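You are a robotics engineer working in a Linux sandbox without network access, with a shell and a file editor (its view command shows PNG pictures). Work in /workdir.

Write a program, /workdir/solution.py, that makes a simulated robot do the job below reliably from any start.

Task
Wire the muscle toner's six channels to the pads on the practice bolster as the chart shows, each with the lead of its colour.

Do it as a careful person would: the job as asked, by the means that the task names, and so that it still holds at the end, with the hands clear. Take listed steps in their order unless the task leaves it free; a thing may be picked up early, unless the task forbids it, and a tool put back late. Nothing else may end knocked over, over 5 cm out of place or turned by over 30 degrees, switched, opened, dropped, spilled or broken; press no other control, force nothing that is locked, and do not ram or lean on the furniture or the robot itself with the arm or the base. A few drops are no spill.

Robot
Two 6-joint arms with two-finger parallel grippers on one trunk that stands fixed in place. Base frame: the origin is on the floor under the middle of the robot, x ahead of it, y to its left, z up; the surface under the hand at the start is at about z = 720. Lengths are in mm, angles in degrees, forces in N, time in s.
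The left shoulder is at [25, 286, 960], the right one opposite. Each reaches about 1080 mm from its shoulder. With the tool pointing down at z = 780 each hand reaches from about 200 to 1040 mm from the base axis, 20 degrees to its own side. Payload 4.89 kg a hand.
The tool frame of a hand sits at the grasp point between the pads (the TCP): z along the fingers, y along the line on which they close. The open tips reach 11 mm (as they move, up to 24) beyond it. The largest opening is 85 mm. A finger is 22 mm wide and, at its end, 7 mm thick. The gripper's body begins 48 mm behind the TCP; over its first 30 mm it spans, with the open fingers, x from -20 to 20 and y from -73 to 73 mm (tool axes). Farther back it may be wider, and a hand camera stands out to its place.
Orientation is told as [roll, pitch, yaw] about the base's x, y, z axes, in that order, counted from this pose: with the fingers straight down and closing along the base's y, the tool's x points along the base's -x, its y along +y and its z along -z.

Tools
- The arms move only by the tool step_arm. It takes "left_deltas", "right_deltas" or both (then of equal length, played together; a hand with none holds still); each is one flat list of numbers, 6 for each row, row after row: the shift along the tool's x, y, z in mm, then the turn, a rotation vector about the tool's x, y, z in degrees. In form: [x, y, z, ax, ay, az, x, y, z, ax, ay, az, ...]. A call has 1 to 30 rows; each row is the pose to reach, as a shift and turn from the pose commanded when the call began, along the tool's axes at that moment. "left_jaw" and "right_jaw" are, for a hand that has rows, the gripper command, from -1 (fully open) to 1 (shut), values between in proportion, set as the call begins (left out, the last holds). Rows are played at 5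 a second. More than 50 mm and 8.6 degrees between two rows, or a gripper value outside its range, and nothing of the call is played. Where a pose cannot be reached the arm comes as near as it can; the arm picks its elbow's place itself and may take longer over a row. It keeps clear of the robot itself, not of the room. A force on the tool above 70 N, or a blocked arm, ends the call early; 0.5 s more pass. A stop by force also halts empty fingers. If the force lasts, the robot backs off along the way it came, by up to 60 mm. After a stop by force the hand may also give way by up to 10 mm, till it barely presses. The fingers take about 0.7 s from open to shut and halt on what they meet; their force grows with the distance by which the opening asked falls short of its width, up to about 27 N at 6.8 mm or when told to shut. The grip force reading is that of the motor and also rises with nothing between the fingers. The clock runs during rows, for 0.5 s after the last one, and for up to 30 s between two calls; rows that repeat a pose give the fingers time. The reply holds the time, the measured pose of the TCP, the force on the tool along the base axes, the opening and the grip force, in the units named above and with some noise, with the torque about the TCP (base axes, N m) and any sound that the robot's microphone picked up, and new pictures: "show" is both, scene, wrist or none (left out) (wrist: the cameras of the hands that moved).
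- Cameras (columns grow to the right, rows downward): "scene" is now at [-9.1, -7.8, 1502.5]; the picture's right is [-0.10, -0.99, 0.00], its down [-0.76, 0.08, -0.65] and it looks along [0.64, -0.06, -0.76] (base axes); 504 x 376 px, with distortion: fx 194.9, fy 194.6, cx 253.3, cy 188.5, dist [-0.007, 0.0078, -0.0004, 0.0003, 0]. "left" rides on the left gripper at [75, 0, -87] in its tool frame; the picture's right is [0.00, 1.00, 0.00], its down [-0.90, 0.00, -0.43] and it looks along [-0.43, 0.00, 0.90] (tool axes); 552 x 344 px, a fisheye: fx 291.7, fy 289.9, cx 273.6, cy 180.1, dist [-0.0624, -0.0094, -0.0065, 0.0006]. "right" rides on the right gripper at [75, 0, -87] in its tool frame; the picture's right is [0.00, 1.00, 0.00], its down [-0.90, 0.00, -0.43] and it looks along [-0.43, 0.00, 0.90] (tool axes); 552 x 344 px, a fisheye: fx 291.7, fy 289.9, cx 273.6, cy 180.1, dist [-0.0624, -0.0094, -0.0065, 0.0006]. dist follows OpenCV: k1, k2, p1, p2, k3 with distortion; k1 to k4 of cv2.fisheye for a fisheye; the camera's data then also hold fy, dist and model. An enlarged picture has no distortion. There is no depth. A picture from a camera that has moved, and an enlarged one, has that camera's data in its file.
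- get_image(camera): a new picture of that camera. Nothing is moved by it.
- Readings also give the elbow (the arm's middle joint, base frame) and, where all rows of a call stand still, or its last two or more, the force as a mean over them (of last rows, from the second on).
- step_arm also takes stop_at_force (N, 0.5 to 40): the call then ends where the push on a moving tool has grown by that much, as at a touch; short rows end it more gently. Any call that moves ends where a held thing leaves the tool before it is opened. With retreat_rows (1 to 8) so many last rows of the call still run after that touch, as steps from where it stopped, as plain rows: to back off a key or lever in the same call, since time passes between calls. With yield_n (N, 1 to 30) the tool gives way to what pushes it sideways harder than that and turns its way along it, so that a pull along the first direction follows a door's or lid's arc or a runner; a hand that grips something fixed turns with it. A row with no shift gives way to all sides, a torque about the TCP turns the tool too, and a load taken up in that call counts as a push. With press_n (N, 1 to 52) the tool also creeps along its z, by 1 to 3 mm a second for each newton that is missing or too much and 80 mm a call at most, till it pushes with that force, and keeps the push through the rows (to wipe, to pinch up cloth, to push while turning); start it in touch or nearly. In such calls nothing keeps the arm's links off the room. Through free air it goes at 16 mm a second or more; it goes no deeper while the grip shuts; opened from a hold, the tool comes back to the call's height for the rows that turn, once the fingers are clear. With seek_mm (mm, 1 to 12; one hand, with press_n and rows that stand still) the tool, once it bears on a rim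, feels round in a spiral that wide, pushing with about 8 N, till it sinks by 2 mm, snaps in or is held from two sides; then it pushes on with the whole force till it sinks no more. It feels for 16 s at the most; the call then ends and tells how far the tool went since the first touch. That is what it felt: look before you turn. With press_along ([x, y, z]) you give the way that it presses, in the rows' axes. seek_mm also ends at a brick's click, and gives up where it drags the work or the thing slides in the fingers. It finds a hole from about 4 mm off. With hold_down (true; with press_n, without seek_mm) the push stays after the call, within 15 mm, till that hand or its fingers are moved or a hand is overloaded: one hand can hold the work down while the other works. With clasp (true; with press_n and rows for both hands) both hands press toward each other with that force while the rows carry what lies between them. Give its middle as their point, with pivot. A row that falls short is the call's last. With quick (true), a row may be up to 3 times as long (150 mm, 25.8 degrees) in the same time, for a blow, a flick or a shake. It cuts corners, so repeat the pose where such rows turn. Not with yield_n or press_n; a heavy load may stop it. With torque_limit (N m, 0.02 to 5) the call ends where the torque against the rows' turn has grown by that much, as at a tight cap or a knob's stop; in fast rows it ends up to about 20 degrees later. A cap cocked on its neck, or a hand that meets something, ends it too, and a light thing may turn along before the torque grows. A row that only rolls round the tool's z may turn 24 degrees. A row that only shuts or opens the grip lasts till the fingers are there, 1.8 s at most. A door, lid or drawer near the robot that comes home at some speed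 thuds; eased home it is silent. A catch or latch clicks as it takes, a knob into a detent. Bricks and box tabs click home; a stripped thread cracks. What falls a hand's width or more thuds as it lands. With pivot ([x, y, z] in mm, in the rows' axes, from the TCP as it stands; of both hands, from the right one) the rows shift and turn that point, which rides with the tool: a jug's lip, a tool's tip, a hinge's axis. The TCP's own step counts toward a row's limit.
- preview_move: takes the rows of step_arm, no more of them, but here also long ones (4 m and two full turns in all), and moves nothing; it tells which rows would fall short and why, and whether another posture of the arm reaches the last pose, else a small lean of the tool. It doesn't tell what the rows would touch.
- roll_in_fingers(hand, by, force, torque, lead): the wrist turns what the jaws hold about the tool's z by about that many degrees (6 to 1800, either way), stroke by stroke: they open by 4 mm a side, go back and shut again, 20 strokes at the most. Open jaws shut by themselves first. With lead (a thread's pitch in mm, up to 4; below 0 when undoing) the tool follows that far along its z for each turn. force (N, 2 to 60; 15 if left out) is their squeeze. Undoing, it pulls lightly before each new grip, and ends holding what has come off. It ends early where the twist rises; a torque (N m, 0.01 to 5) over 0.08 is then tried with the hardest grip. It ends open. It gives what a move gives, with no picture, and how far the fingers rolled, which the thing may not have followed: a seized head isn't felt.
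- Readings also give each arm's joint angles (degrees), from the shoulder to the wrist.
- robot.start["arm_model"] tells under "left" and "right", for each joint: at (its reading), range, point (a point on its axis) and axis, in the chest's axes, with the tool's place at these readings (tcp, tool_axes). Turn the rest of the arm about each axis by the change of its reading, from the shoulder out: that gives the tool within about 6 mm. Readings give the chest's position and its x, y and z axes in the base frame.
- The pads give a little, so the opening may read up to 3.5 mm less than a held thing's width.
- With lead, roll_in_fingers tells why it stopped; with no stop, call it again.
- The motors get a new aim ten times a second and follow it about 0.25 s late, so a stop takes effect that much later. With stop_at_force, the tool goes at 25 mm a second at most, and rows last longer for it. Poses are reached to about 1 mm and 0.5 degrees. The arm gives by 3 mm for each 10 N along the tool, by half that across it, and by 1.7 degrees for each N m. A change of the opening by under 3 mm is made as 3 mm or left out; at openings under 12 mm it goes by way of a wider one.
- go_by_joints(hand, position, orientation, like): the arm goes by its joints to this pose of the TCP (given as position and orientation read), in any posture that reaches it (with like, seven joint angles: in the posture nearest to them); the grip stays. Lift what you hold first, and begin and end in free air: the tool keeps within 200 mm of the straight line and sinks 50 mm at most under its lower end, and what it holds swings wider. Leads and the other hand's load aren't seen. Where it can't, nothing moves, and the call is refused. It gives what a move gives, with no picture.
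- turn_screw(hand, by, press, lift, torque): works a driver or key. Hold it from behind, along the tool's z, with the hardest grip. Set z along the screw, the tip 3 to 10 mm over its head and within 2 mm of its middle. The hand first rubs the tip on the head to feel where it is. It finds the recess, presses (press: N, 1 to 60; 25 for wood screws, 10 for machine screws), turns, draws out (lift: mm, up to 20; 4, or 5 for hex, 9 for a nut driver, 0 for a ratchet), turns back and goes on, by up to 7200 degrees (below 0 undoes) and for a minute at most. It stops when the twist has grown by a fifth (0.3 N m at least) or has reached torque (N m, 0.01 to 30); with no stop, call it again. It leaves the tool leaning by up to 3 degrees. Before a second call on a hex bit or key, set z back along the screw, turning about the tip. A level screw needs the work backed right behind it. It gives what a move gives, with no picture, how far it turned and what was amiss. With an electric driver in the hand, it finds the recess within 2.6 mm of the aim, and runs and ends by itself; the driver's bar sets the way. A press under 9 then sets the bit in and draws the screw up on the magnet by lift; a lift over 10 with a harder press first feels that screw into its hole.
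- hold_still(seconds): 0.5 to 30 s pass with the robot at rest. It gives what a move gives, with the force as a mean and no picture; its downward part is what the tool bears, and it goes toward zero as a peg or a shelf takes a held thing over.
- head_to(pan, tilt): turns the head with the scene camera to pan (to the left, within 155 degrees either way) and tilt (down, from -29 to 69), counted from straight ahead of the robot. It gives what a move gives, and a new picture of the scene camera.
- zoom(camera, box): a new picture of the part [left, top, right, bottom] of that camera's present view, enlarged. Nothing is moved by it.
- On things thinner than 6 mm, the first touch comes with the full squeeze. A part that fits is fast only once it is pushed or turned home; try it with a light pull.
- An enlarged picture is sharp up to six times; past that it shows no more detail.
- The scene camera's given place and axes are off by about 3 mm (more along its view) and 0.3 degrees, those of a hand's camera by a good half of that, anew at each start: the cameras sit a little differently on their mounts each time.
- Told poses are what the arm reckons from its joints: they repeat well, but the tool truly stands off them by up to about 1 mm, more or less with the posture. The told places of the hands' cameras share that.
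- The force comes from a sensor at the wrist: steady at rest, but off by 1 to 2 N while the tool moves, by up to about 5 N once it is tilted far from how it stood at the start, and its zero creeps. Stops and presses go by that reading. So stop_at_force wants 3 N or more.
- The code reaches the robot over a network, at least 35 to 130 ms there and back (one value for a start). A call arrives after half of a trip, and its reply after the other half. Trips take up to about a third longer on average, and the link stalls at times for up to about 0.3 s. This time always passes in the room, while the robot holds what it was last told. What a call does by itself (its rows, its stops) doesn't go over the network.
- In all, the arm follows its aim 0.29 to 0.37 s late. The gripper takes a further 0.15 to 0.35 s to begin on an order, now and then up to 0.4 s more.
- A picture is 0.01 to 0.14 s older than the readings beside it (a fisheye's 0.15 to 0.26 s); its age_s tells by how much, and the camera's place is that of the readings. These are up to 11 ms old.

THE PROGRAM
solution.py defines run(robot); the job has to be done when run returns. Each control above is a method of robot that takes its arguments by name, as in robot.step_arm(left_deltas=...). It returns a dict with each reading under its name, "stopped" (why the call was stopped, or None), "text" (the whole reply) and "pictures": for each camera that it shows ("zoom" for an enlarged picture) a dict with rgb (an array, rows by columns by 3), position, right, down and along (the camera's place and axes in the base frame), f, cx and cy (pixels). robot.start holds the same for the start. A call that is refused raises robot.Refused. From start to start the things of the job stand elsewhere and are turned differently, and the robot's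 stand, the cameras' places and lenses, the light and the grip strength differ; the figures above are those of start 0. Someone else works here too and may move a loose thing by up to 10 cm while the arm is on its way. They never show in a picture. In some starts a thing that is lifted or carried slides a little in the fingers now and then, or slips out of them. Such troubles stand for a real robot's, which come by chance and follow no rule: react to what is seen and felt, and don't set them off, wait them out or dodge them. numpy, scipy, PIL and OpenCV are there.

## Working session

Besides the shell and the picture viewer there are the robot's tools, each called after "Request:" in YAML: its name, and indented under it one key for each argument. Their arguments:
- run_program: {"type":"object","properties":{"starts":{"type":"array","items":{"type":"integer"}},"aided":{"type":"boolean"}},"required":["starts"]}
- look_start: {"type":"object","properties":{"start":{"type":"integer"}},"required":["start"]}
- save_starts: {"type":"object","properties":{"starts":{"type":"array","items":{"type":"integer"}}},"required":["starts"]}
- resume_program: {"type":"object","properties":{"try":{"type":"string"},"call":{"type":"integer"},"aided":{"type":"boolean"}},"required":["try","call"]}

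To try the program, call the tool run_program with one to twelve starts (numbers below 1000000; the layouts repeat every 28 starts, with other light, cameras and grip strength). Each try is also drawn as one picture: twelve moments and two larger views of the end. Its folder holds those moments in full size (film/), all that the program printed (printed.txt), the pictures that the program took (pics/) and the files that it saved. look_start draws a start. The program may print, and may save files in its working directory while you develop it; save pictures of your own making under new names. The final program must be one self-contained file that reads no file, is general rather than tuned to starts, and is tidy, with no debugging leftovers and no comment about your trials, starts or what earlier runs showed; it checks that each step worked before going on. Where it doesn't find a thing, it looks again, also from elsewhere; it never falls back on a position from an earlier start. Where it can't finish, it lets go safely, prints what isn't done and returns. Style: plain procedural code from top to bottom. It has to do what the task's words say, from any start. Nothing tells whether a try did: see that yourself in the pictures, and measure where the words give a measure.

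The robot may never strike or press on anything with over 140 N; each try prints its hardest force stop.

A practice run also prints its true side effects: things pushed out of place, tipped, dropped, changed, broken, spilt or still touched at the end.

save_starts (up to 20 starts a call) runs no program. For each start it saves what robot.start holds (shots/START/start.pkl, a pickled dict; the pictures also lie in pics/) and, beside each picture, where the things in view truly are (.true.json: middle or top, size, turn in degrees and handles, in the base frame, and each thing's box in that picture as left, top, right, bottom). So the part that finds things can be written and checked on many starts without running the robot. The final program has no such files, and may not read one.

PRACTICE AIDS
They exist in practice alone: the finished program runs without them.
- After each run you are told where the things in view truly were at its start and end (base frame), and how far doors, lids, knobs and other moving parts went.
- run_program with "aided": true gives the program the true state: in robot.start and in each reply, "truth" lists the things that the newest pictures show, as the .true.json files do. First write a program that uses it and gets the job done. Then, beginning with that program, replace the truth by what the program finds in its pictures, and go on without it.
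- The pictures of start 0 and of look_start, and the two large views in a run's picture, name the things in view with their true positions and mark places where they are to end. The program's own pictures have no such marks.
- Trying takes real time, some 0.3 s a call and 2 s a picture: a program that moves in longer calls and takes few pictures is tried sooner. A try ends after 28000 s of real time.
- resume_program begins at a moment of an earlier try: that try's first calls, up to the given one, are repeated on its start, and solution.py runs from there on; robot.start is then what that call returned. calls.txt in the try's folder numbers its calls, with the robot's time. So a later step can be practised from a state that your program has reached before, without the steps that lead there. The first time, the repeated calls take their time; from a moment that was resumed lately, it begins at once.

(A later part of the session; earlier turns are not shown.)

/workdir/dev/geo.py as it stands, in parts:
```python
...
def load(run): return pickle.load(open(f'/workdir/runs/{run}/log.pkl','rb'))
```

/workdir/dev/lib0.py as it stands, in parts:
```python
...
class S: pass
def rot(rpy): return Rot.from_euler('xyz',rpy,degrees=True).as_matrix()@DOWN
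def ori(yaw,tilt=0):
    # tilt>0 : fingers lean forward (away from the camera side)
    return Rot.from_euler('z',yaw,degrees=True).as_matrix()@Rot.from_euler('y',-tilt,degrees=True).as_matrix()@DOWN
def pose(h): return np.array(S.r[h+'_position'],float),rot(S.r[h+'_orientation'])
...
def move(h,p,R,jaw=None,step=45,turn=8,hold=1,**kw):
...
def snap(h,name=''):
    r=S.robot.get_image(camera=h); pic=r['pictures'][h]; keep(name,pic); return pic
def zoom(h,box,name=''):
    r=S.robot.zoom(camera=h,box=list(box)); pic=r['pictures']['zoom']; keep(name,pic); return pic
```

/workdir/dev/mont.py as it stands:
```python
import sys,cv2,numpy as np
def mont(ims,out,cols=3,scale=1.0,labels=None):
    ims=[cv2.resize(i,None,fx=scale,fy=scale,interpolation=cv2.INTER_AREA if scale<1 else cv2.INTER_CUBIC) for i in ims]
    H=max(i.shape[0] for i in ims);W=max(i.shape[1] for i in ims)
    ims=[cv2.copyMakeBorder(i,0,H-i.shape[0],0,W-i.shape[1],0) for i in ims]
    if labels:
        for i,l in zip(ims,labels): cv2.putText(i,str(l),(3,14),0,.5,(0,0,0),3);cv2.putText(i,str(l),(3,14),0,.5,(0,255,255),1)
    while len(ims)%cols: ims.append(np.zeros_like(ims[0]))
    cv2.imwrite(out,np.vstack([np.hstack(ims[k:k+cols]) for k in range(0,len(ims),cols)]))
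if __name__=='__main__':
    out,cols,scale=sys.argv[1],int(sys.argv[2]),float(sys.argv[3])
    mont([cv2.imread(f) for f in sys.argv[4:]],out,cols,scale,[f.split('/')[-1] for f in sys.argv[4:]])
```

View /workdir/v/a.png

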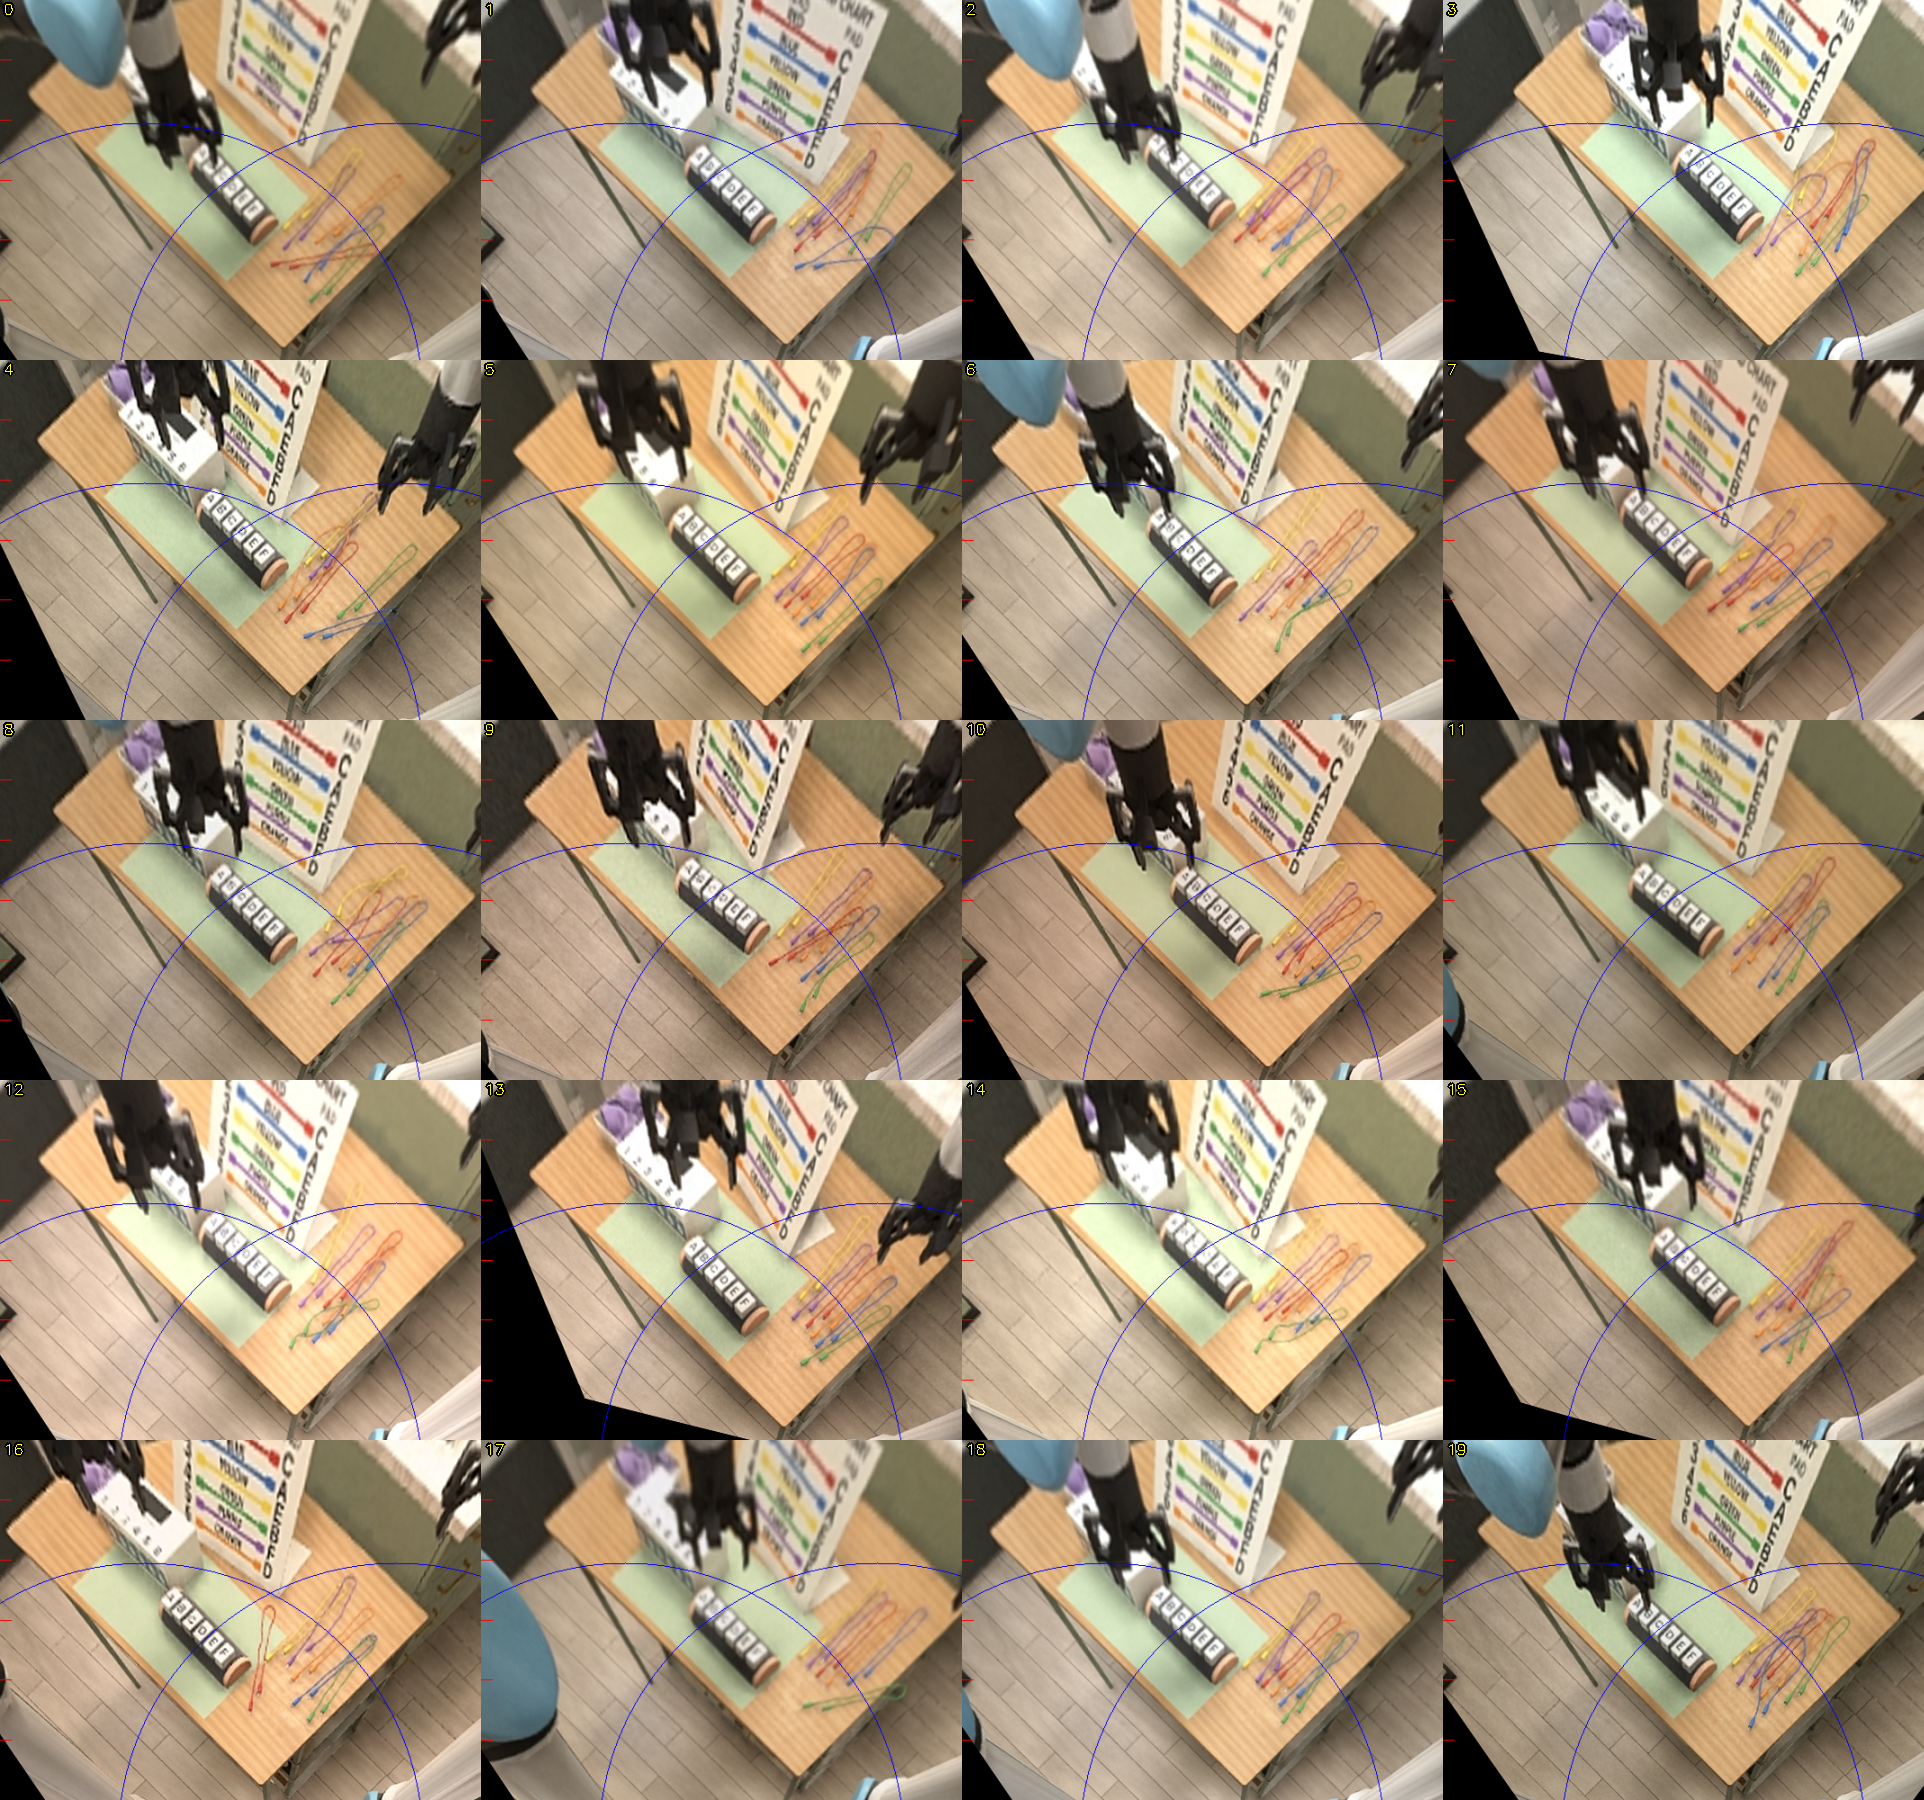

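View /workdir/runs/005_start0/film.png

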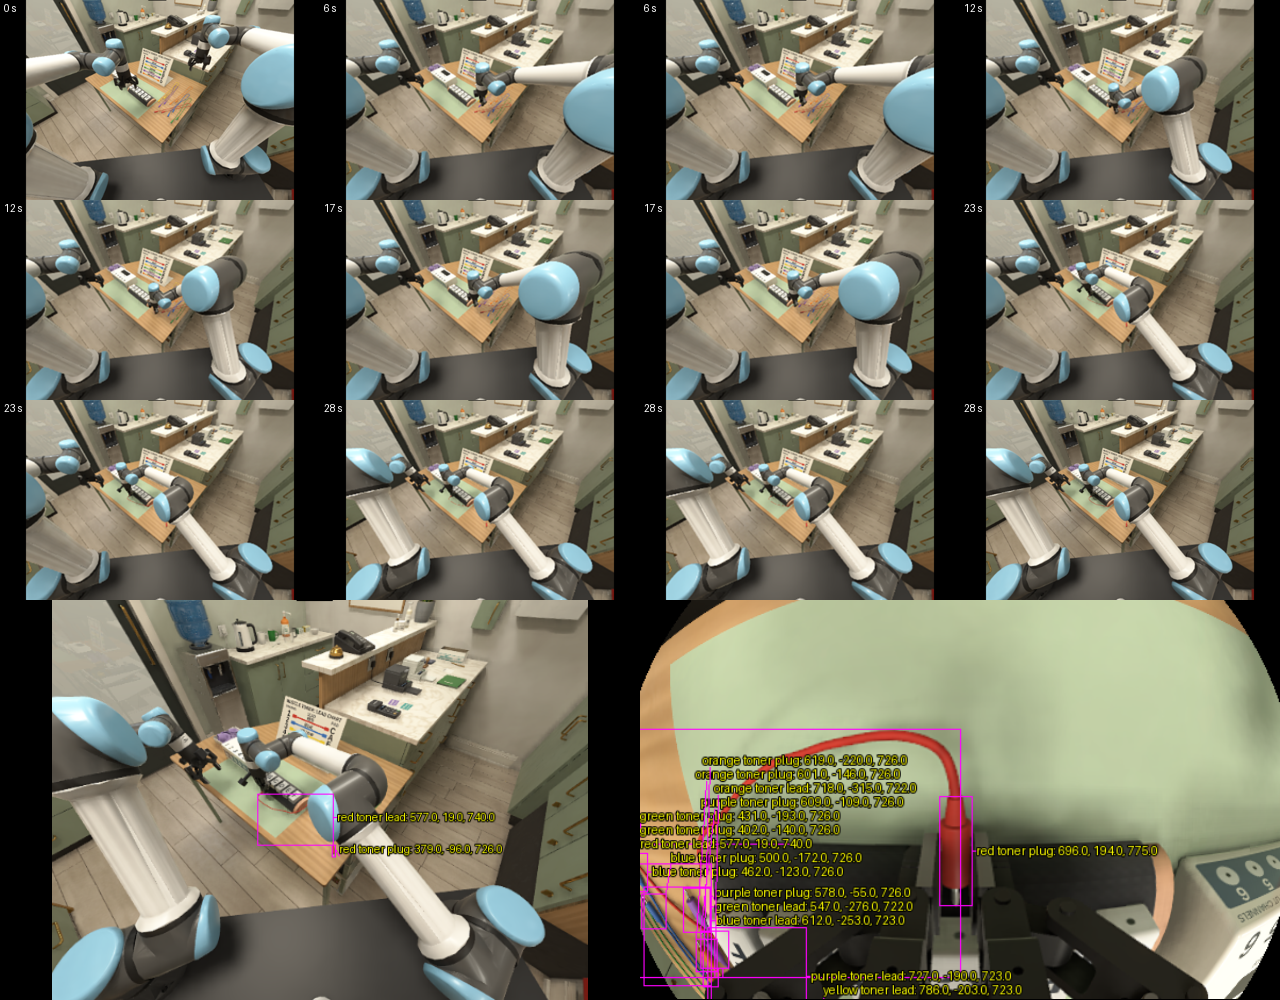

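```bash
cd /workdir/dev; cat > kin.py <<'E'
import numpy as np,pickle
from scipy.spatial.transform import Rotation as Rot
DOWN=np.diag([-1.,1,-1])
def ori(yaw,tilt=0,roll=0):
    return Rot.from_euler('ZXY',[yaw,roll,-tilt],degrees=True).as_matrix()@DOWN
def unit(a): return np.array([np.cos(np.radians(a)),np.sin(np.radians(a)),0])
class Arm:
    def __init__(s,m,chest):
        k=[0,1,3,4,5,6]
        s.at=np.array(m['at'])[k]; s.rng=np.array(m['range'])[k]; s.pt=np.array(m['point'])[k]+chest; s.ax=np.array(m['axis'])[k]; s.ax/=np.linalg.norm(s.ax,axis=1)[:,None]
        s.tcp=np.array(m['tcp'])+chest; s.R=np.array(m['tool_axes']).T
    def fk(s,q):
        Rs=Rot.from_rotvec(s.ax*np.radians(q-s.at)[:,None]).as_matrix()
        R=np.eye(3);t=np.zeros(3);P=[];A=[]
        for i in range(6):
            P.append(R@s.pt[i]+t);A.append(R@s.ax[i])
            t=t+R@(s.pt[i]-Rs[i]@s.pt[i]);R=R@Rs[i]
        return R@s.tcp+t,R@s.R,np.array(P),np.array(A)
    def ik(s,p,R,q):
        q=np.array(q,float)
        for _ in range(60):
            c,C,P,A=s.fk(q); e=np.r_[p-c,200*Rot.from_matrix(R@C.T).as_rotvec()]
            if np.abs(e).max()<.3: return q
            J=np.vstack([np.cross(A,c-P).T,200*A.T])
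            d=np.degrees(J.T@np.linalg.solve(J@J.T+100*np.eye(6),e)); q+=d*min(1,20/np.abs(d).max())
            q[2]=max(q[2],3)
        return None
d=pickle.load(open('/workdir/shots/0/start.pkl','rb'))
ARM={h:Arm(d['arm_model'][h],np.array(d['chest position'])) for h in('left','right')}
E
python - <<'E'
from kin import *
np.set_printoptions(precision=0,suppress=True)
Z=np.array([0,0,1.])
def test(h,c,yaw,tilt,roll=0):
    R=ori(yaw,tilt,roll);a=ARM[h]
    q=a.ik(np.array(c)-R[:,2]*19,R,a.at+[0,20,0,0,0,yaw*(1 if h=='left' else -1)])
    return '   -   ' if q is None else '%3d/%4d'%(q[2],q[5])
print('toner 1')
for H in ([1028,436,755],[1060,440,755],[1080,380,755]):
  for roll in (0,10,20,30):
    print(H,roll,[test('left',np.array(H)-unit(-48)*14,-48,t,roll) for t in (0,10,15,20,30)])
print('pad A right')
for H in ([795,221,775],[830,240,775]):
  for roll in (0,10,20,30):
    print(H,roll,[test('right',np.array(H)-unit(-48)*14,-48,t,roll) for t in (0,10,15,20,30)])
print('left picks')
for c in ([643,-56],[679,-118],[619,-220],[512,-175],[560,-300],[720,-150],[480,-330]):
    print(c,[test('left',c+[726],135,t) for t in (0,10,15,20,30)])
import json,glob
al=[]
for s in range(20):
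    seen=set()
    for f in glob.glob(f'/workdir/shots/{s}/pics/*.true.json'):
        for t in json.load(open(f))['things']:
            if 'plug' in t['name'] and tuple(t['centre']) not in seen:
                seen.add(tuple(t['centre'])); al.append(t['centre']+[t['yaw'],t['tilt']])
al=np.array(al);print(len(al),np.percentile(al,[0,5,25,50,75,95,100],axis=0))
for t in (0,10,20):
    r=[test('left',c[:3],c[3]+90,t) for c in al]; print(t,np.mean([x.strip()!='-' and int(x[:3])>15 for x in r]))
print(np.sort(al[:,2])[-30:],np.sort(np.abs(al[:,4]-90))[-30:])
E
```

```text
toner 1
[1028, 436, 755] 0 ['   -   ', '   -   ', ' 17/ -60', ' 26/ -60', ' 38/ -61']
[1028, 436, 755] 10 ['  3/ -56', ' 30/ -59', ' 36/ -59', ' 41/ -60', ' 48/ -61']
[1028, 436, 755] 20 [' 31/ -56', ' 43/ -59', ' 47/ -60', ' 51/ -61', ' 56/ -62']
[1028, 436, 755] 30 [' 42/ -56', ' 51/ -60', ' 54/ -61', ' 57/ -62', ' 61/ -64']
[1060, 440, 755] 0 ['   -   ', '   -   ', '   -   ', '   -   ', ' 19/ -61']
[1060, 440, 755] 10 ['   -   ', '   -   ', ' 16/ -59', ' 25/ -60', ' 35/ -61']
[1060, 440, 755] 20 ['   -   ', ' 28/ -59', ' 34/ -60', ' 39/ -61', ' 45/ -62']
[1060, 440, 755] 30 [' 27/ -56', ' 39/ -60', ' 43/ -61', ' 47/ -62', ' 51/ -64']
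[1080, 380, 755] 0 ['   -   ', '   -   ', '   -   ', '   -   ', '   -   ']
[1080, 380, 755] 10 ['   -   ', '   -   ', '   -   ', '  8/ -56', ' 27/ -57']
[1080, 380, 755] 20 ['   -   ', ' 10/ -55', ' 22/ -56', ' 29/ -57', ' 38/ -58']
[1080, 380, 755] 30 ['   -   ', ' 28/ -56', ' 34/ -58', ' 38/ -59', ' 44/ -61']
pad A right
[795, 221, 775] 0 ['   -   ', '   -   ', '   -   ', '   -   ', '   -   ']
[795, 221, 775] 10 ['   -   ', '   -   ', '   -   ', '   -   ', '   -   ']
[795, 221, 775] 20 [' 33/  81', ' 32/  84', ' 30/  85', ' 28/  87', ' 21/  89']
[795, 221, 775] 30 [' 47/  81', ' 46/  84', ' 44/  85', ' 42/  87', ' 36/  89']
[830, 240, 775] 0 ['   -   ', '   -   ', '   -   ', '   -   ', '   -   ']
[830, 240, 775] 10 ['   -   ', '   -   ', '   -   ', '   -   ', '   -   ']
[830, 240, 775] 20 ['   -   ', '   -   ', '   -   ', '   -   ', '   -   ']
[830, 240, 775] 30 [' 31/  81', ' 29/  84', ' 27/  85', ' 24/  86', ' 10/  89']
left picks
[643, -56] [' 76/ 163', ' 65/ 165', ' 58/ 165', ' 50/ 166', ' 31/ 168']
[679, -118] [' 59/ 166', ' 44/ 167', ' 33/ 168', ' 18/ 168', '   -   ']
[619, -220] [' 50/ 174', ' 31/ 175', ' 13/ 175', '   -   ', '   -   ']
[512, -175] [' 77/ 177', ' 66/ 177', ' 60/ 177', ' 52/ 177', ' 34/ 178']
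[560, -300] [' 40/ 181', ' 10/ 181', '   -   ', '   -   ', '   -   ']
[720, -150] [' 42/ 166', ' 15/ 167', '   -   ', '   -   ', '   -   ']
[480, -330] [' 46/ 186', ' 26/ 186', '   -   ', '   -   ', '   -   ']
200 [[ 406. -441.  726. -137.   87.]
 [ 465. -303.  726.   11.   90.]
 [ 527. -221.  726.   44.   90.]
 [ 595. -170.  726.   47.   90.]
 [ 656. -118.  726.   53.   90.]
 [ 712.  -49.  726.   69.   90.]
 [ 768.   58.  728.   81.   96.]]
0 0.935
10 0.845
20 0.66
[726. 726. 726. 726. 726. 726. 726. 726. 726. 726. 726. 726. 726. 726.
 726. 726. 726. 726. 726. 726. 726. 726. 726. 726. 727. 727. 727. 727.
 727. 728.] [0. 0. 0. 0. 0. 0. 0. 0. 0. 0. 0. 0. 0. 0. 0. 0. 0. 0. 0. 0. 0. 1. 1. 2.
 3. 3. 3. 3. 3. 6.]
```

```bash
cd /workdir/dev; python - <<'E'
s=open('lib0.py').read()
s=s.replace("""def ori(yaw,tilt=0):
    # tilt>0 : fingers lean forward (away from the camera side)
    return Rot.from_euler('z',yaw,degrees=True).as_matrix()@Rot.from_euler('y',-tilt,degrees=True).as_matrix()@DOWN""","""def ori(yaw,tilt=0,roll=0): return Rot.from_euler('ZXY',[yaw,roll,-tilt],degrees=True).as_matrix()@DOWN
def unit(a): return np.array([np.cos(np.radians(a)),np.sin(np.radians(a)),0])
Z=np.array([0,0,1.])
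def jaw(h,w,n=4):
    S.r=S.robot.step_arm(**{h+'_deltas':[0.]*6*n,h+'_jaw':1-2*w/85})
    print('jaw',w,S.r[h+'_gripper_width'],S.r[h+'_grasp_force'],S.r[h+'_wrist_force'],S.r[h+'_position'])""")
s=s.replace("r=S.robot.get_image(camera=h);","r=S.r=S.robot.get_image(camera=h);").replace("r=S.robot.zoom(","r=S.r=S.robot.zoom(")
open('lib0.py','w').write(s)
E
cat > e5.py <<'E'
def run(robot):
    S.robot=robot; S.r=robot.start
    jaw('right',25)
    p,R=pose('right'); move('right',p+Z*70-unit(-48)*10,R); move('right',[450,-450,950],ori(0))
    zoom('scene',[150,130,330,260])
    h='left'
    c=np.array([379,-96,720.]); yaw=171; tl=12
    move(h,[500,250,900],ori(-100),jaw=1-2*30/85)
    move(h,c+Z*100,ori(yaw,tl))
    R=ori(yaw,tl); g=c+Z*6-unit(yaw)*3
    move(h,g-R[:,2]*16.5+Z*15,R)
    move(h,g-R[:,2]*16.5-Z*10,R,stop_at_force=4,step=3)
    p,_=pose(h); move(h,p+Z*2,R); jaw(h,0,6)
    print('grip',R.T@(g-pose(h)[0])); G=R.T@(c+Z*6-pose(h)[0])
    zoom(h,[190,150,360,320])
    move(h,c+Z*120,R)
    move(h,[520,200,850],ori(-120,tl))
    zoom('scene',[150,130,330,260])
    H=np.array([1028.3,435.6,755]); a=unit(-47.8); R=ori(-47.8,tl,25)
    move(h,H-a*110+Z*40-R@G,R)
    move(h,H-a*40-R@G,R)
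    zoom(h,[230,200,320,290])
    zoom('scene',[120,100,280,230])
E
cat lib0.py e5.py > ../solution.py; sed -n 34,38p ../runs/007_start0/calls.txt
```

```text
34 40.7 s step_arm
35 41.9 s step_arm
36 43.0 s step_arm
37 44.2 s step_arm
38 45.3 s step_arm
```

Request:
resume_program:
  try: "runs/007_start0"
  call: 36

```text
start 0: the program crashed; ended at 51 s after 4 calls; force stops 0; side effects: none; picture: runs/008_start0/film.png
truly, at the start (base frame, mm): red toner lead middle [550.0, -215.0, 724.0]; red toner plug middle [521.0, -15.0, 726.0], turned 12.0 degrees; red toner plug middle [512.0, -80.0, 726.0], turned 12.0 degrees; blue toner lead middle [615.0, -268.0, 723.0]; blue toner plug middle [473.0, -125.0, 726.0], turned 58.0 degrees; blue toner plug middle [512.0, -175.0, 726.0], turned 58.0 degrees; yellow toner lead middle [786.0, -203.0, 723.0]; yellow toner plug middle [643.0, -56.0, 726.0], turned 48.0 degrees; yellow toner plug middle [679.0, -118.0, 726.0], turned 44.0 degrees; green toner lead middle [546.0, -281.0, 723.0]; green toner plug middle [406.0, -143.0, 726.0], turned 45.0 degrees; green toner plug middle [431.0, -193.0, 726.0], turned 45.0 degrees; purple toner lead middle [727.0, -190.0, 723.0]; purple toner plug middle [579.0, -56.0, 726.0], turned 49.0 degrees; purple toner plug middle [609.0, -109.0, 726.0], turned 50.0 degrees; orange toner lead middle [720.0, -325.0, 722.0]
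truly, at the end (base frame, mm): red toner lead middle [581.0, 16.0, 740.0]; red toner plug middle [719.0, 170.0, 776.0], turned -139.0 degrees; red toner plug middle [379.0, -96.0, 726.0], turned 81.0 degrees; blue toner lead middle [612.0, -253.0, 723.0]; blue toner plug middle [462.0, -123.0, 726.0], turned 67.0 degrees; blue toner plug middle [500.0, -172.0, 726.0], turned 70.0 degrees; yellow toner lead middle [786.0, -203.0, 723.0]; yellow toner plug middle [643.0, -57.0, 726.0], turned 48.0 degrees; yellow toner plug middle [678.0, -118.0, 726.0], turned 44.0 degrees; green toner lead middle [547.0, -276.0, 722.0]; green toner plug middle [402.0, -140.0, 726.0], turned 52.0 degrees; green toner plug middle [431.0, -193.0, 726.0], turned 45.0 degrees; purple toner lead middle [727.0, -190.0, 723.0]; purple toner plug middle [578.0, -55.0, 726.0], turned 49.0 degrees; purple toner plug middle [609.0, -109.0, 726.0], turned 50.0 degrees; orange toner lead middle [718.0, -315.0, 722.0]
jaw 25 24.8 0.1 [-0.3, 0.3, 0.2] [719.4, 169.7, 795.3]
move right [712.7 177.1 865.3] -> [716.8 172.8 864.4] [-0.1, -0.1, -49.0] F [0.0, 0.3, -0.3] w 24.8 j [33.4, 64.8, 0.0, 30.2, 94.9, 90.1, 82.3] None
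move right [ 450 -450  950] -> [ 452.6 -451.1  950.3] [0.1, 0.0, 0.3] F [-0.1, 0.2, 0.3] w 24.8 j [-24.5, -10.1, 0.0, 128.4, 118.2, 90.0, -24.8] None
Traceback (most recent call last):
  File "solution.py", line 43, in run
    move(h,[500,250,900],ori(-100),jaw=1-2*30/85)
    ~~~~^^^^^^^^^^^^^^^^^^^^^^^^^^^^^^^^^^^^^^^^^
  File "solution.py", line 20, in move
    rows=rows_to(h,p,R,step,turn); rows+=rows[-1:]*hold
  File "solution.py", line 15, in rows_to
    p0,R0=pose(h); d=R0.T@(np.array(p,float)-p0); w=Rot.from_matrix(R0.T@R).as_rotvec(degrees=True)
          ~~~~^^^
  File "solution.py", line 13, in pose
    def pose(h): return np.array(S.r[h+'_position'],float),rot(S.r[h+'_orientation'])
                                 ~~~^^^^^^^^^^^^^^^
KeyError: 'left_position'
```

```bash
cd /workdir; python dev/mont.py v/a.png 3 1 runs/008_start0/pics/*zoom.png; cat runs/008_start0/printed.txt
```

```text
jaw 25 24.8 0.1 [-0.3, 0.3, 0.2] [719.4, 169.7, 795.3]
move right [712.7 177.1 865.3] -> [716.8 172.8 864.4] [-0.1, -0.1, -49.0] F [0.0, 0.3, -0.3] w 24.8 j [33.4, 64.8, 0.0, 30.2, 94.9, 90.1, 82.3] None
move right [ 450 -450  950] -> [ 452.6 -451.1  950.3] [0.1, 0.0, 0.3] F [-0.1, 0.2, 0.3] w 24.8 j [-24.5, -10.1, 0.0, 128.4, 118.2, 90.0, -24.8] None
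Traceback (most recent call last):
  File "solution.py", line 43, in run
    move(h,[500,250,900],ori(-100),jaw=1-2*30/85)
    ~~~~^^^^^^^^^^^^^^^^^^^^^^^^^^^^^^^^^^^^^^^^^
  File "solution.py", line 20, in move
    rows=rows_to(h,p,R,step,turn); rows+=rows[-1:]*hold
  File "solution.py", line 15, in rows_to
    p0,R0=pose(h); d=R0.T@(np.array(p,float)-p0); w=Rot.from_matrix(R0.T@R).as_rotvec(degrees=True)
          ~~~~^^^
  File "solution.py", line 13, in pose
    def pose(h): return np.array(S.r[h+'_position'],float),rot(S.r[h+'_orientation'])
                                 ~~~^^^^^^^^^^^^^^^
KeyError: 'left_position'
```

View /workdir/v/a.png

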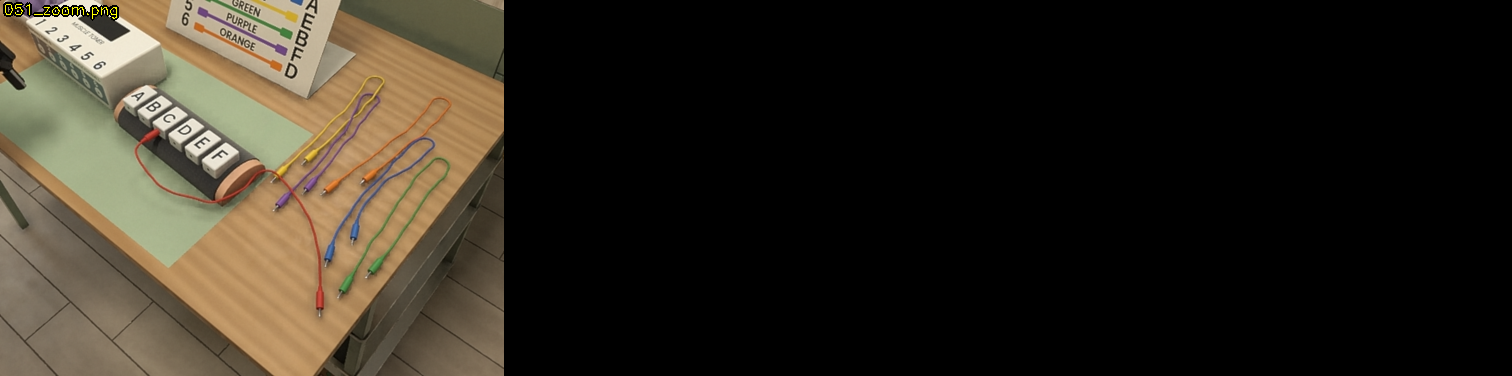

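```bash
cd /workdir/dev; sed -i 's/r=S.r=S.robot/r=S.robot/' lib0.py; cat lib0.py e5.py > ../solution.py
```

```text
(no output)
```

Request:
resume_program:
  try: "runs/007_start0"
  call: 36

```text
start 0: the program ran to its end; ended at 73 s after 18 calls; force stops 0; side effects: toner red lead b is still touched; picture: runs/009_start0/film.png
truly, at the start (base frame, mm): red toner lead middle [550.0, -215.0, 724.0]; red toner plug middle [521.0, -15.0, 726.0], turned 12.0 degrees; red toner plug middle [512.0, -80.0, 726.0], turned 12.0 degrees; blue toner lead middle [615.0, -268.0, 723.0]; blue toner plug middle [473.0, -125.0, 726.0], turned 58.0 degrees; blue toner plug middle [512.0, -175.0, 726.0], turned 58.0 degrees; yellow toner lead middle [786.0, -203.0, 723.0]; yellow toner plug middle [643.0, -56.0, 726.0], turned 48.0 degrees; yellow toner plug middle [679.0, -118.0, 726.0], turned 44.0 degrees; green toner lead middle [546.0, -281.0, 723.0]; green toner plug middle [406.0, -143.0, 726.0], turned 45.0 degrees; green toner plug middle [431.0, -193.0, 726.0], turned 45.0 degrees; purple toner lead middle [727.0, -190.0, 723.0]; purple toner plug middle [579.0, -56.0, 726.0], turned 49.0 degrees; purple toner plug middle [609.0, -109.0, 726.0], turned 50.0 degrees; orange toner lead middle [720.0, -325.0, 722.0]
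truly, at the end (base frame, mm): red toner lead middle [798.0, 391.0, 739.0]; red toner plug middle [719.0, 170.0, 776.0], turned -139.0 degrees; red toner plug middle [1001.0, 465.0, 755.0], turned -138.0 degrees; blue toner lead middle [612.0, -253.0, 723.0]; blue toner plug middle [462.0, -123.0, 726.0], turned 67.0 degrees; blue toner plug middle [500.0, -172.0, 726.0], turned 70.0 degrees; yellow toner lead middle [788.0, -205.0, 723.0]; yellow toner plug middle [647.0, -58.0, 726.0], turned 46.0 degrees; yellow toner plug middle [678.0, -118.0, 726.0], turned 44.0 degrees; green toner lead middle [547.0, -276.0, 722.0]; green toner plug middle [402.0, -140.0, 726.0], turned 52.0 degrees; green toner plug middle [431.0, -193.0, 726.0], turned 45.0 degrees; purple toner lead middle [727.0, -190.0, 723.0]; purple toner plug middle [578.0, -55.0, 726.0], turned 48.0 degrees; purple toner plug middle [609.0, -109.0, 726.0], turned 50.0 degrees; orange toner lead middle [718.0, -315.0, 722.0]
jaw 25 24.8 0.1 [-0.3, 0.3, 0.2] [719.4, 169.7, 795.3]
move right [712.7 177.1 865.3] -> [716.8 172.8 864.4] [-0.1, -0.1, -49.0] F [0.0, 0.3, -0.3] w 24.8 j [33.4, 64.8, 0.0, 30.2, 94.9, 90.1, 82.3] None
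move right [ 450 -450  950] -> [ 452.6 -451.1  950.3] [0.1, 0.0, 0.3] F [-0.1, 0.2, 0.3] w 24.8 j [-24.5, -10.1, 0.0, 128.4, 118.2, 90.0, -24.8] None
move left [500 250 900] -> [499.9 250.  900.1] [0.3, -0.2, -100.1] F [-0.1, -0.2, 0.0] w 29.7 j [4.5, 5.6, 0.0, 122.4, 128.3, 89.8, -95.6] None
move left [379. -96. 820.] -> [379.9 -96.8 819.6] [0.0, -12.3, 171.1] F [0.0, 0.9, 0.7] w 29.7 j [42.8, 32.0, 0.0, 96.9, 118.7, 83.3, -146.8] None
move left [385.4 -97.  757.1] -> [385.7 -96.5 757.7] [-0.1, -11.9, 171.1] F [-0.1, 0.5, 0.5] w 29.7 j [42.5, 37.9, 0.0, 98.4, 126.3, 83.6, -147.0] None
move left [385.4 -97.  732.1] -> [385.  -96.5 745.1] [-0.1, -11.8, 171.1] F [-0.3, 0.5, 1.4] w 29.7 j [42.5, 39.1, 0.0, 98.6, 127.8, 83.6, -146.9] stopped in row 7 (left hand): the force on the tool changed by as much as was asked; the commanded pose now lies on the row's line, as far along as the tool got
move left [385.  -96.5 747.1] -> [385.4 -96.7 747.3] [-0.1, -12.3, 171.1] F [0.1, 0.0, -0.1] w 29.7 j [42.4, 39.1, 0.0, 98.3, 127.0, 83.3, -147.1] None
jaw 0 12.2 27.6 [-0.1, 0.1, 0.2] [385.4, -96.7, 747.2]
grip [ 1.05198757  0.30979874 21.45001375]
move left [379. -96. 840.] -> [378.8 -95.7 840.1] [0.2, -12.0, 170.8] F [-0.3, 0.4, -0.5] w 12.2 j [42.7, 30.0, 0.0, 96.7, 116.8, 83.2, -147.0] None
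move left [520 200 850] -> [520.  199.8 849.7] [0.0, -11.8, -120.1] F [-1.0, -0.3, -0.5] w 11.9 j [5.0, 16.1, 0.0, 118.1, 129.1, 79.3, -115.5] None
move left [943.2 515.6 814.1] -> [942.3 516.8 813.1] [25.6, -11.0, -52.8] F [-0.2, -0.9, 0.1] w 12.2 j [-14.9, 55.7, 0.0, 68.2, 151.6, 90.3, -65.2] None
move left [990.3 463.8 774.1] -> [990.7 463.4 773.9] [25.2, -10.8, -52.8] F [0.5, -0.9, 0.8] w 12.2 j [-10.3, 64.9, 0.0, 55.3, 147.4, 92.4, -61.2] None
```

```bash
cd /workdir; python dev/mont.py v/a.png 3 1 runs/009_start0/pics/*zoom.png; tail -3 runs/009_start0/calls.txt
```

```text
52 73.0 s step_arm
53 73.1 s zoom
54 73.2 s zoom
```

View /workdir/v/a.png

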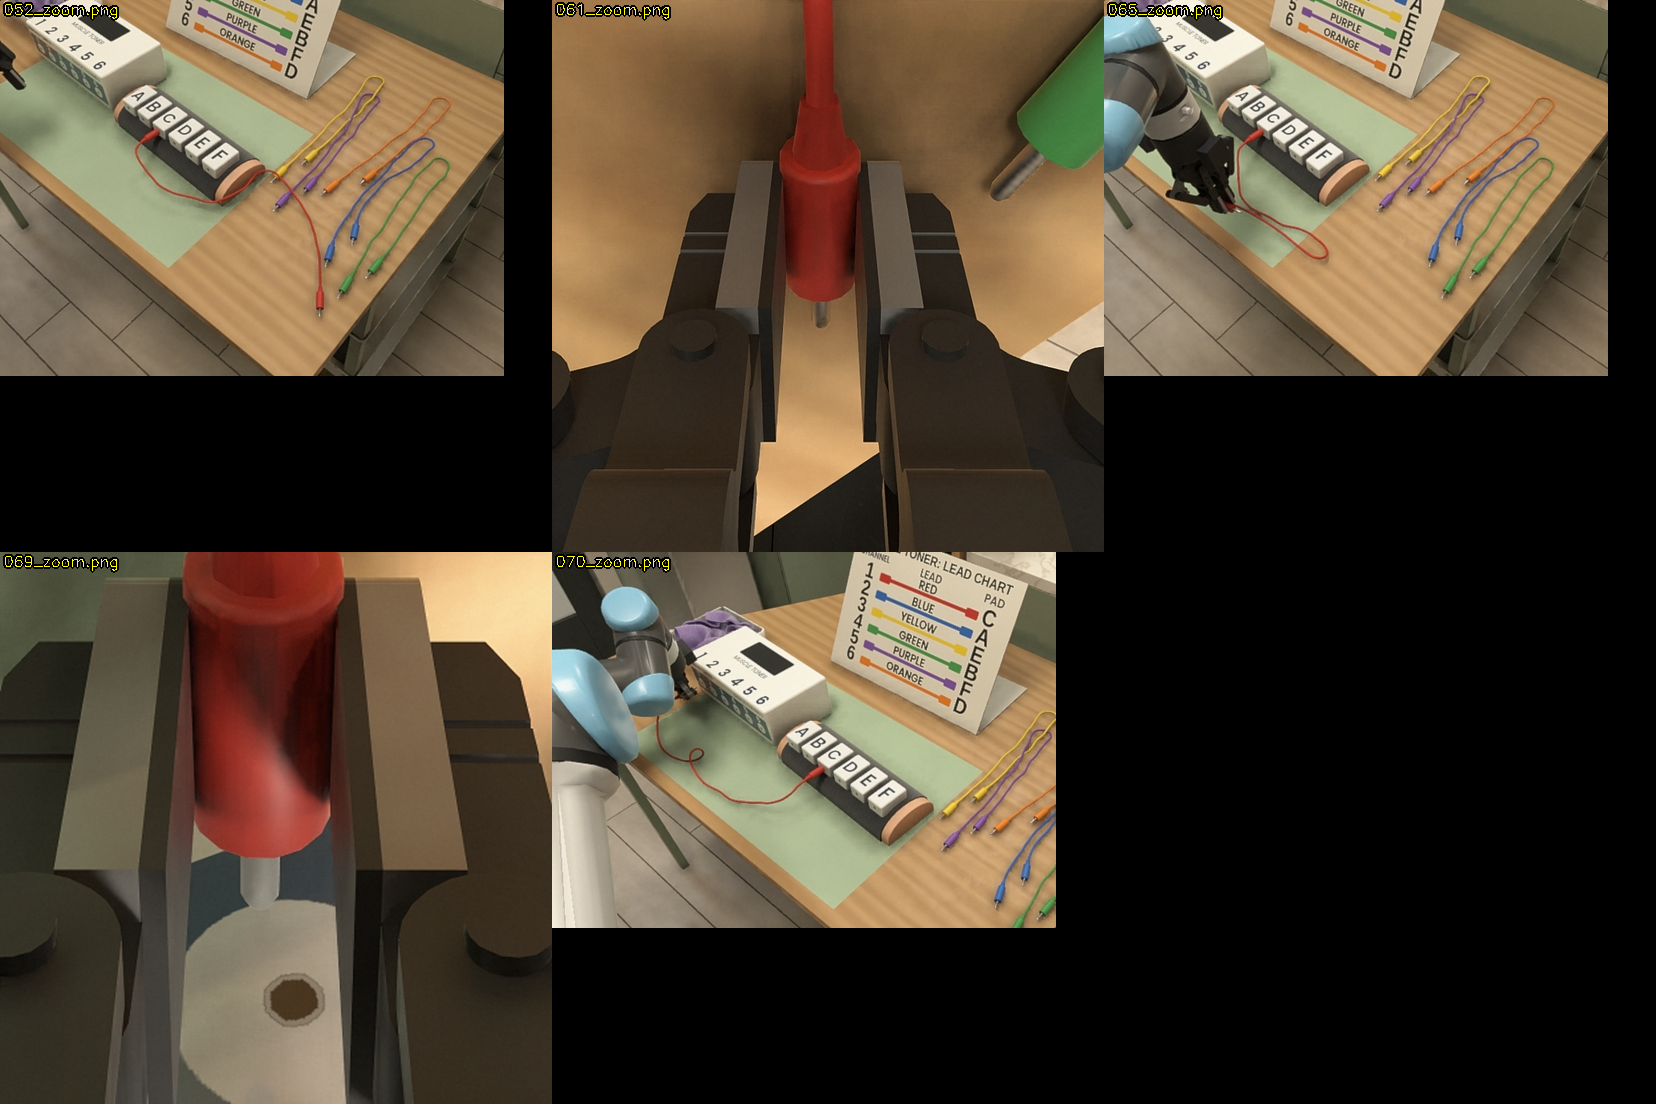

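```bash
cd /workdir/dev; cat > e6.py <<'E'
def run(robot):
    S.robot=robot; S.r=robot.start; h='left'
    H=np.array([1028.3,435.6,755]);a=unit(-47.8); S.cmd=0
    p,R=pose(h); at=R.T@a
    def st(d,y=0,**k):
        S.r=robot.step_arm(left_deltas=[float(v) for v in np.r_[at*d+[0,y,0],0,0,0]]*2,**k)
        r=S.r;p,R=pose(h);S.cmd+=d; f=np.array(r[h+'_wrist_force'])
        ex=[l for l in r['text'].split('\n') if not l.startswith(('left','right','chest','head','time'))]
        print('cmd %.1f s %.2f z %.1f F %.1f Fz %.1f'%(S.cmd,(p+R[:,2]*21.4-H)@a,p[2],f@a,f[2]),r[h+'_gripper_width'],ex)
    st(10,3)
    zoom(h,[230,200,320,290])
    st(6)
    zoom(h,[230,200,320,290])
    for k in range(16): st(2.5)
    zoom(h,[230,200,320,290])
    st(-14)
    for k in range(6): st(-3)
    zoom(h,[230,200,320,290])
    zoom('scene',[120,100,280,230])
E
cat lib0.py e6.py > ../solution.py
```

```text
(no output)
```

Request:
resume_program:
  try: "runs/009_start0"
  call: 52

```text
start 0: the program ran to its end; ended at 103 s after 30 calls; force stops 0; side effects: toner red lead b is still touched; picture: runs/010_start0/film.png
truly, at the start (base frame, mm): red toner lead middle [550.0, -215.0, 724.0]; red toner plug middle [521.0, -15.0, 726.0], turned 12.0 degrees; red toner plug middle [512.0, -80.0, 726.0], turned 12.0 degrees; blue toner lead middle [615.0, -268.0, 723.0]; blue toner plug middle [473.0, -125.0, 726.0], turned 58.0 degrees; blue toner plug middle [512.0, -175.0, 726.0], turned 58.0 degrees; yellow toner lead middle [786.0, -203.0, 723.0]; yellow toner plug middle [643.0, -56.0, 726.0], turned 48.0 degrees; yellow toner plug middle [679.0, -118.0, 726.0], turned 44.0 degrees; green toner lead middle [546.0, -281.0, 723.0]; green toner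 plug middle [406.0, -143.0, 726.0], turned 45.0 degrees; green toner plug middle [431.0, -193.0, 726.0], turned 45.0 degrees; purple toner lead middle [727.0, -190.0, 723.0]; purple toner plug middle [579.0, -56.0, 726.0], turned 49.0 degrees; purple toner plug middle [609.0, -109.0, 726.0], turned 50.0 degrees; orange toner lead middle [720.0, -325.0, 722.0]
truly, at the end (base frame, mm): red toner lead middle [820.0, 371.0, 738.0]; red toner plug middle [719.0, 171.0, 776.0], turned -139.0 degrees; red toner plug middle [1019.0, 444.0, 756.0], turned -139.0 degrees; blue toner lead middle [612.0, -253.0, 723.0]; blue toner plug middle [462.0, -123.0, 726.0], turned 67.0 degrees; blue toner plug middle [500.0, -172.0, 726.0], turned 70.0 degrees; yellow toner lead middle [788.0, -205.0, 723.0]; yellow toner plug middle [647.0, -58.0, 726.0], turned 46.0 degrees; yellow toner plug middle [678.0, -118.0, 726.0], turned 44.0 degrees; green toner lead middle [547.0, -276.0, 722.0]; green toner plug middle [402.0, -140.0, 726.0], turned 52.0 degrees; green toner plug middle [431.0, -193.0, 726.0], turned 45.0 degrees; purple toner lead middle [727.0, -190.0, 723.0]; purple toner plug middle [578.0, -55.0, 726.0], turned 48.0 degrees; purple toner plug middle [609.0, -109.0, 726.0], turned 50.0 degrees; orange toner lead middle [718.0, -315.0, 722.0]
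cmd 10.0 s -31.64 z 774.7 F 0.7 Fz 0.1 12.2 []
cmd 16.0 s -26.04 z 774.8 F 0.6 Fz 0.6 12.2 []
cmd 18.5 s -23.65 z 775.1 F -0.8 Fz 0.5 12.2 []
cmd 21.0 s -22.26 z 775.0 F -4.4 Fz 0.9 12.2 []
cmd 23.5 s -19.93 z 775.1 F -3.8 Fz 0.9 12.2 []
cmd 26.0 s -18.37 z 775.3 F -6.9 Fz 0.7 12.2 []
cmd 28.5 s -17.40 z 775.2 F -11.7 Fz 1.2 12.2 []
cmd 31.0 s -16.33 z 775.4 F -15.8 Fz 1.9 12.2 []
cmd 33.5 s -12.70 z 775.3 F -12.5 Fz 1.9 11.9 ['heard: snap']
cmd 36.0 s -11.57 z 775.1 F -15.2 Fz 2.0 11.9 []
cmd 38.5 s -9.83 z 774.9 F -16.1 Fz 2.1 12.2 []
cmd 41.0 s -7.18 z 774.9 F -14.2 Fz -0.4 12.2 []
cmd 43.5 s -5.13 z 775.0 F -15.4 Fz -0.6 12.2 []
cmd 46.0 s -3.74 z 774.9 F -16.8 Fz 1.5 12.2 []
cmd 48.5 s 0.81 z 774.4 F -11.3 Fz 0.3 12.2 []
cmd 51.0 s 2.64 z 774.5 F -12.4 Fz -0.2 12.2 []
cmd 53.5 s 5.77 z 774.4 F -11.0 Fz -1.0 12.2 []
cmd 56.0 s 8.09 z 774.2 F -11.7 Fz -0.9 12.2 []
cmd 42.0 s 2.29 z 774.4 F 7.0 Fz -1.6 12.2 []
cmd 39.0 s -0.31 z 774.3 F 8.2 Fz -1.8 12.2 []
cmd 36.0 s -2.88 z 774.5 F 8.3 Fz -1.0 12.2 []
cmd 33.0 s -4.86 z 774.4 F 9.8 Fz -1.3 12.2 []
cmd 30.0 s -7.23 z 774.7 F 11.0 Fz -1.5 12.2 []
cmd 27.0 s -9.80 z 774.5 F 11.0 Fz -1.8 12.2 []
cmd 24.0 s -12.52 z 774.8 F 12.8 Fz -1.3 12.2 []
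```

```bash
cd /workdir; python dev/mont.py v/a.png 3 .8 runs/010_start0/pics/*zoom.png; tail -3 runs/010_start0/calls.txt
```

```text
80 102.5 s step_arm
81 102.6 s zoom
82 102.7 s zoom
```

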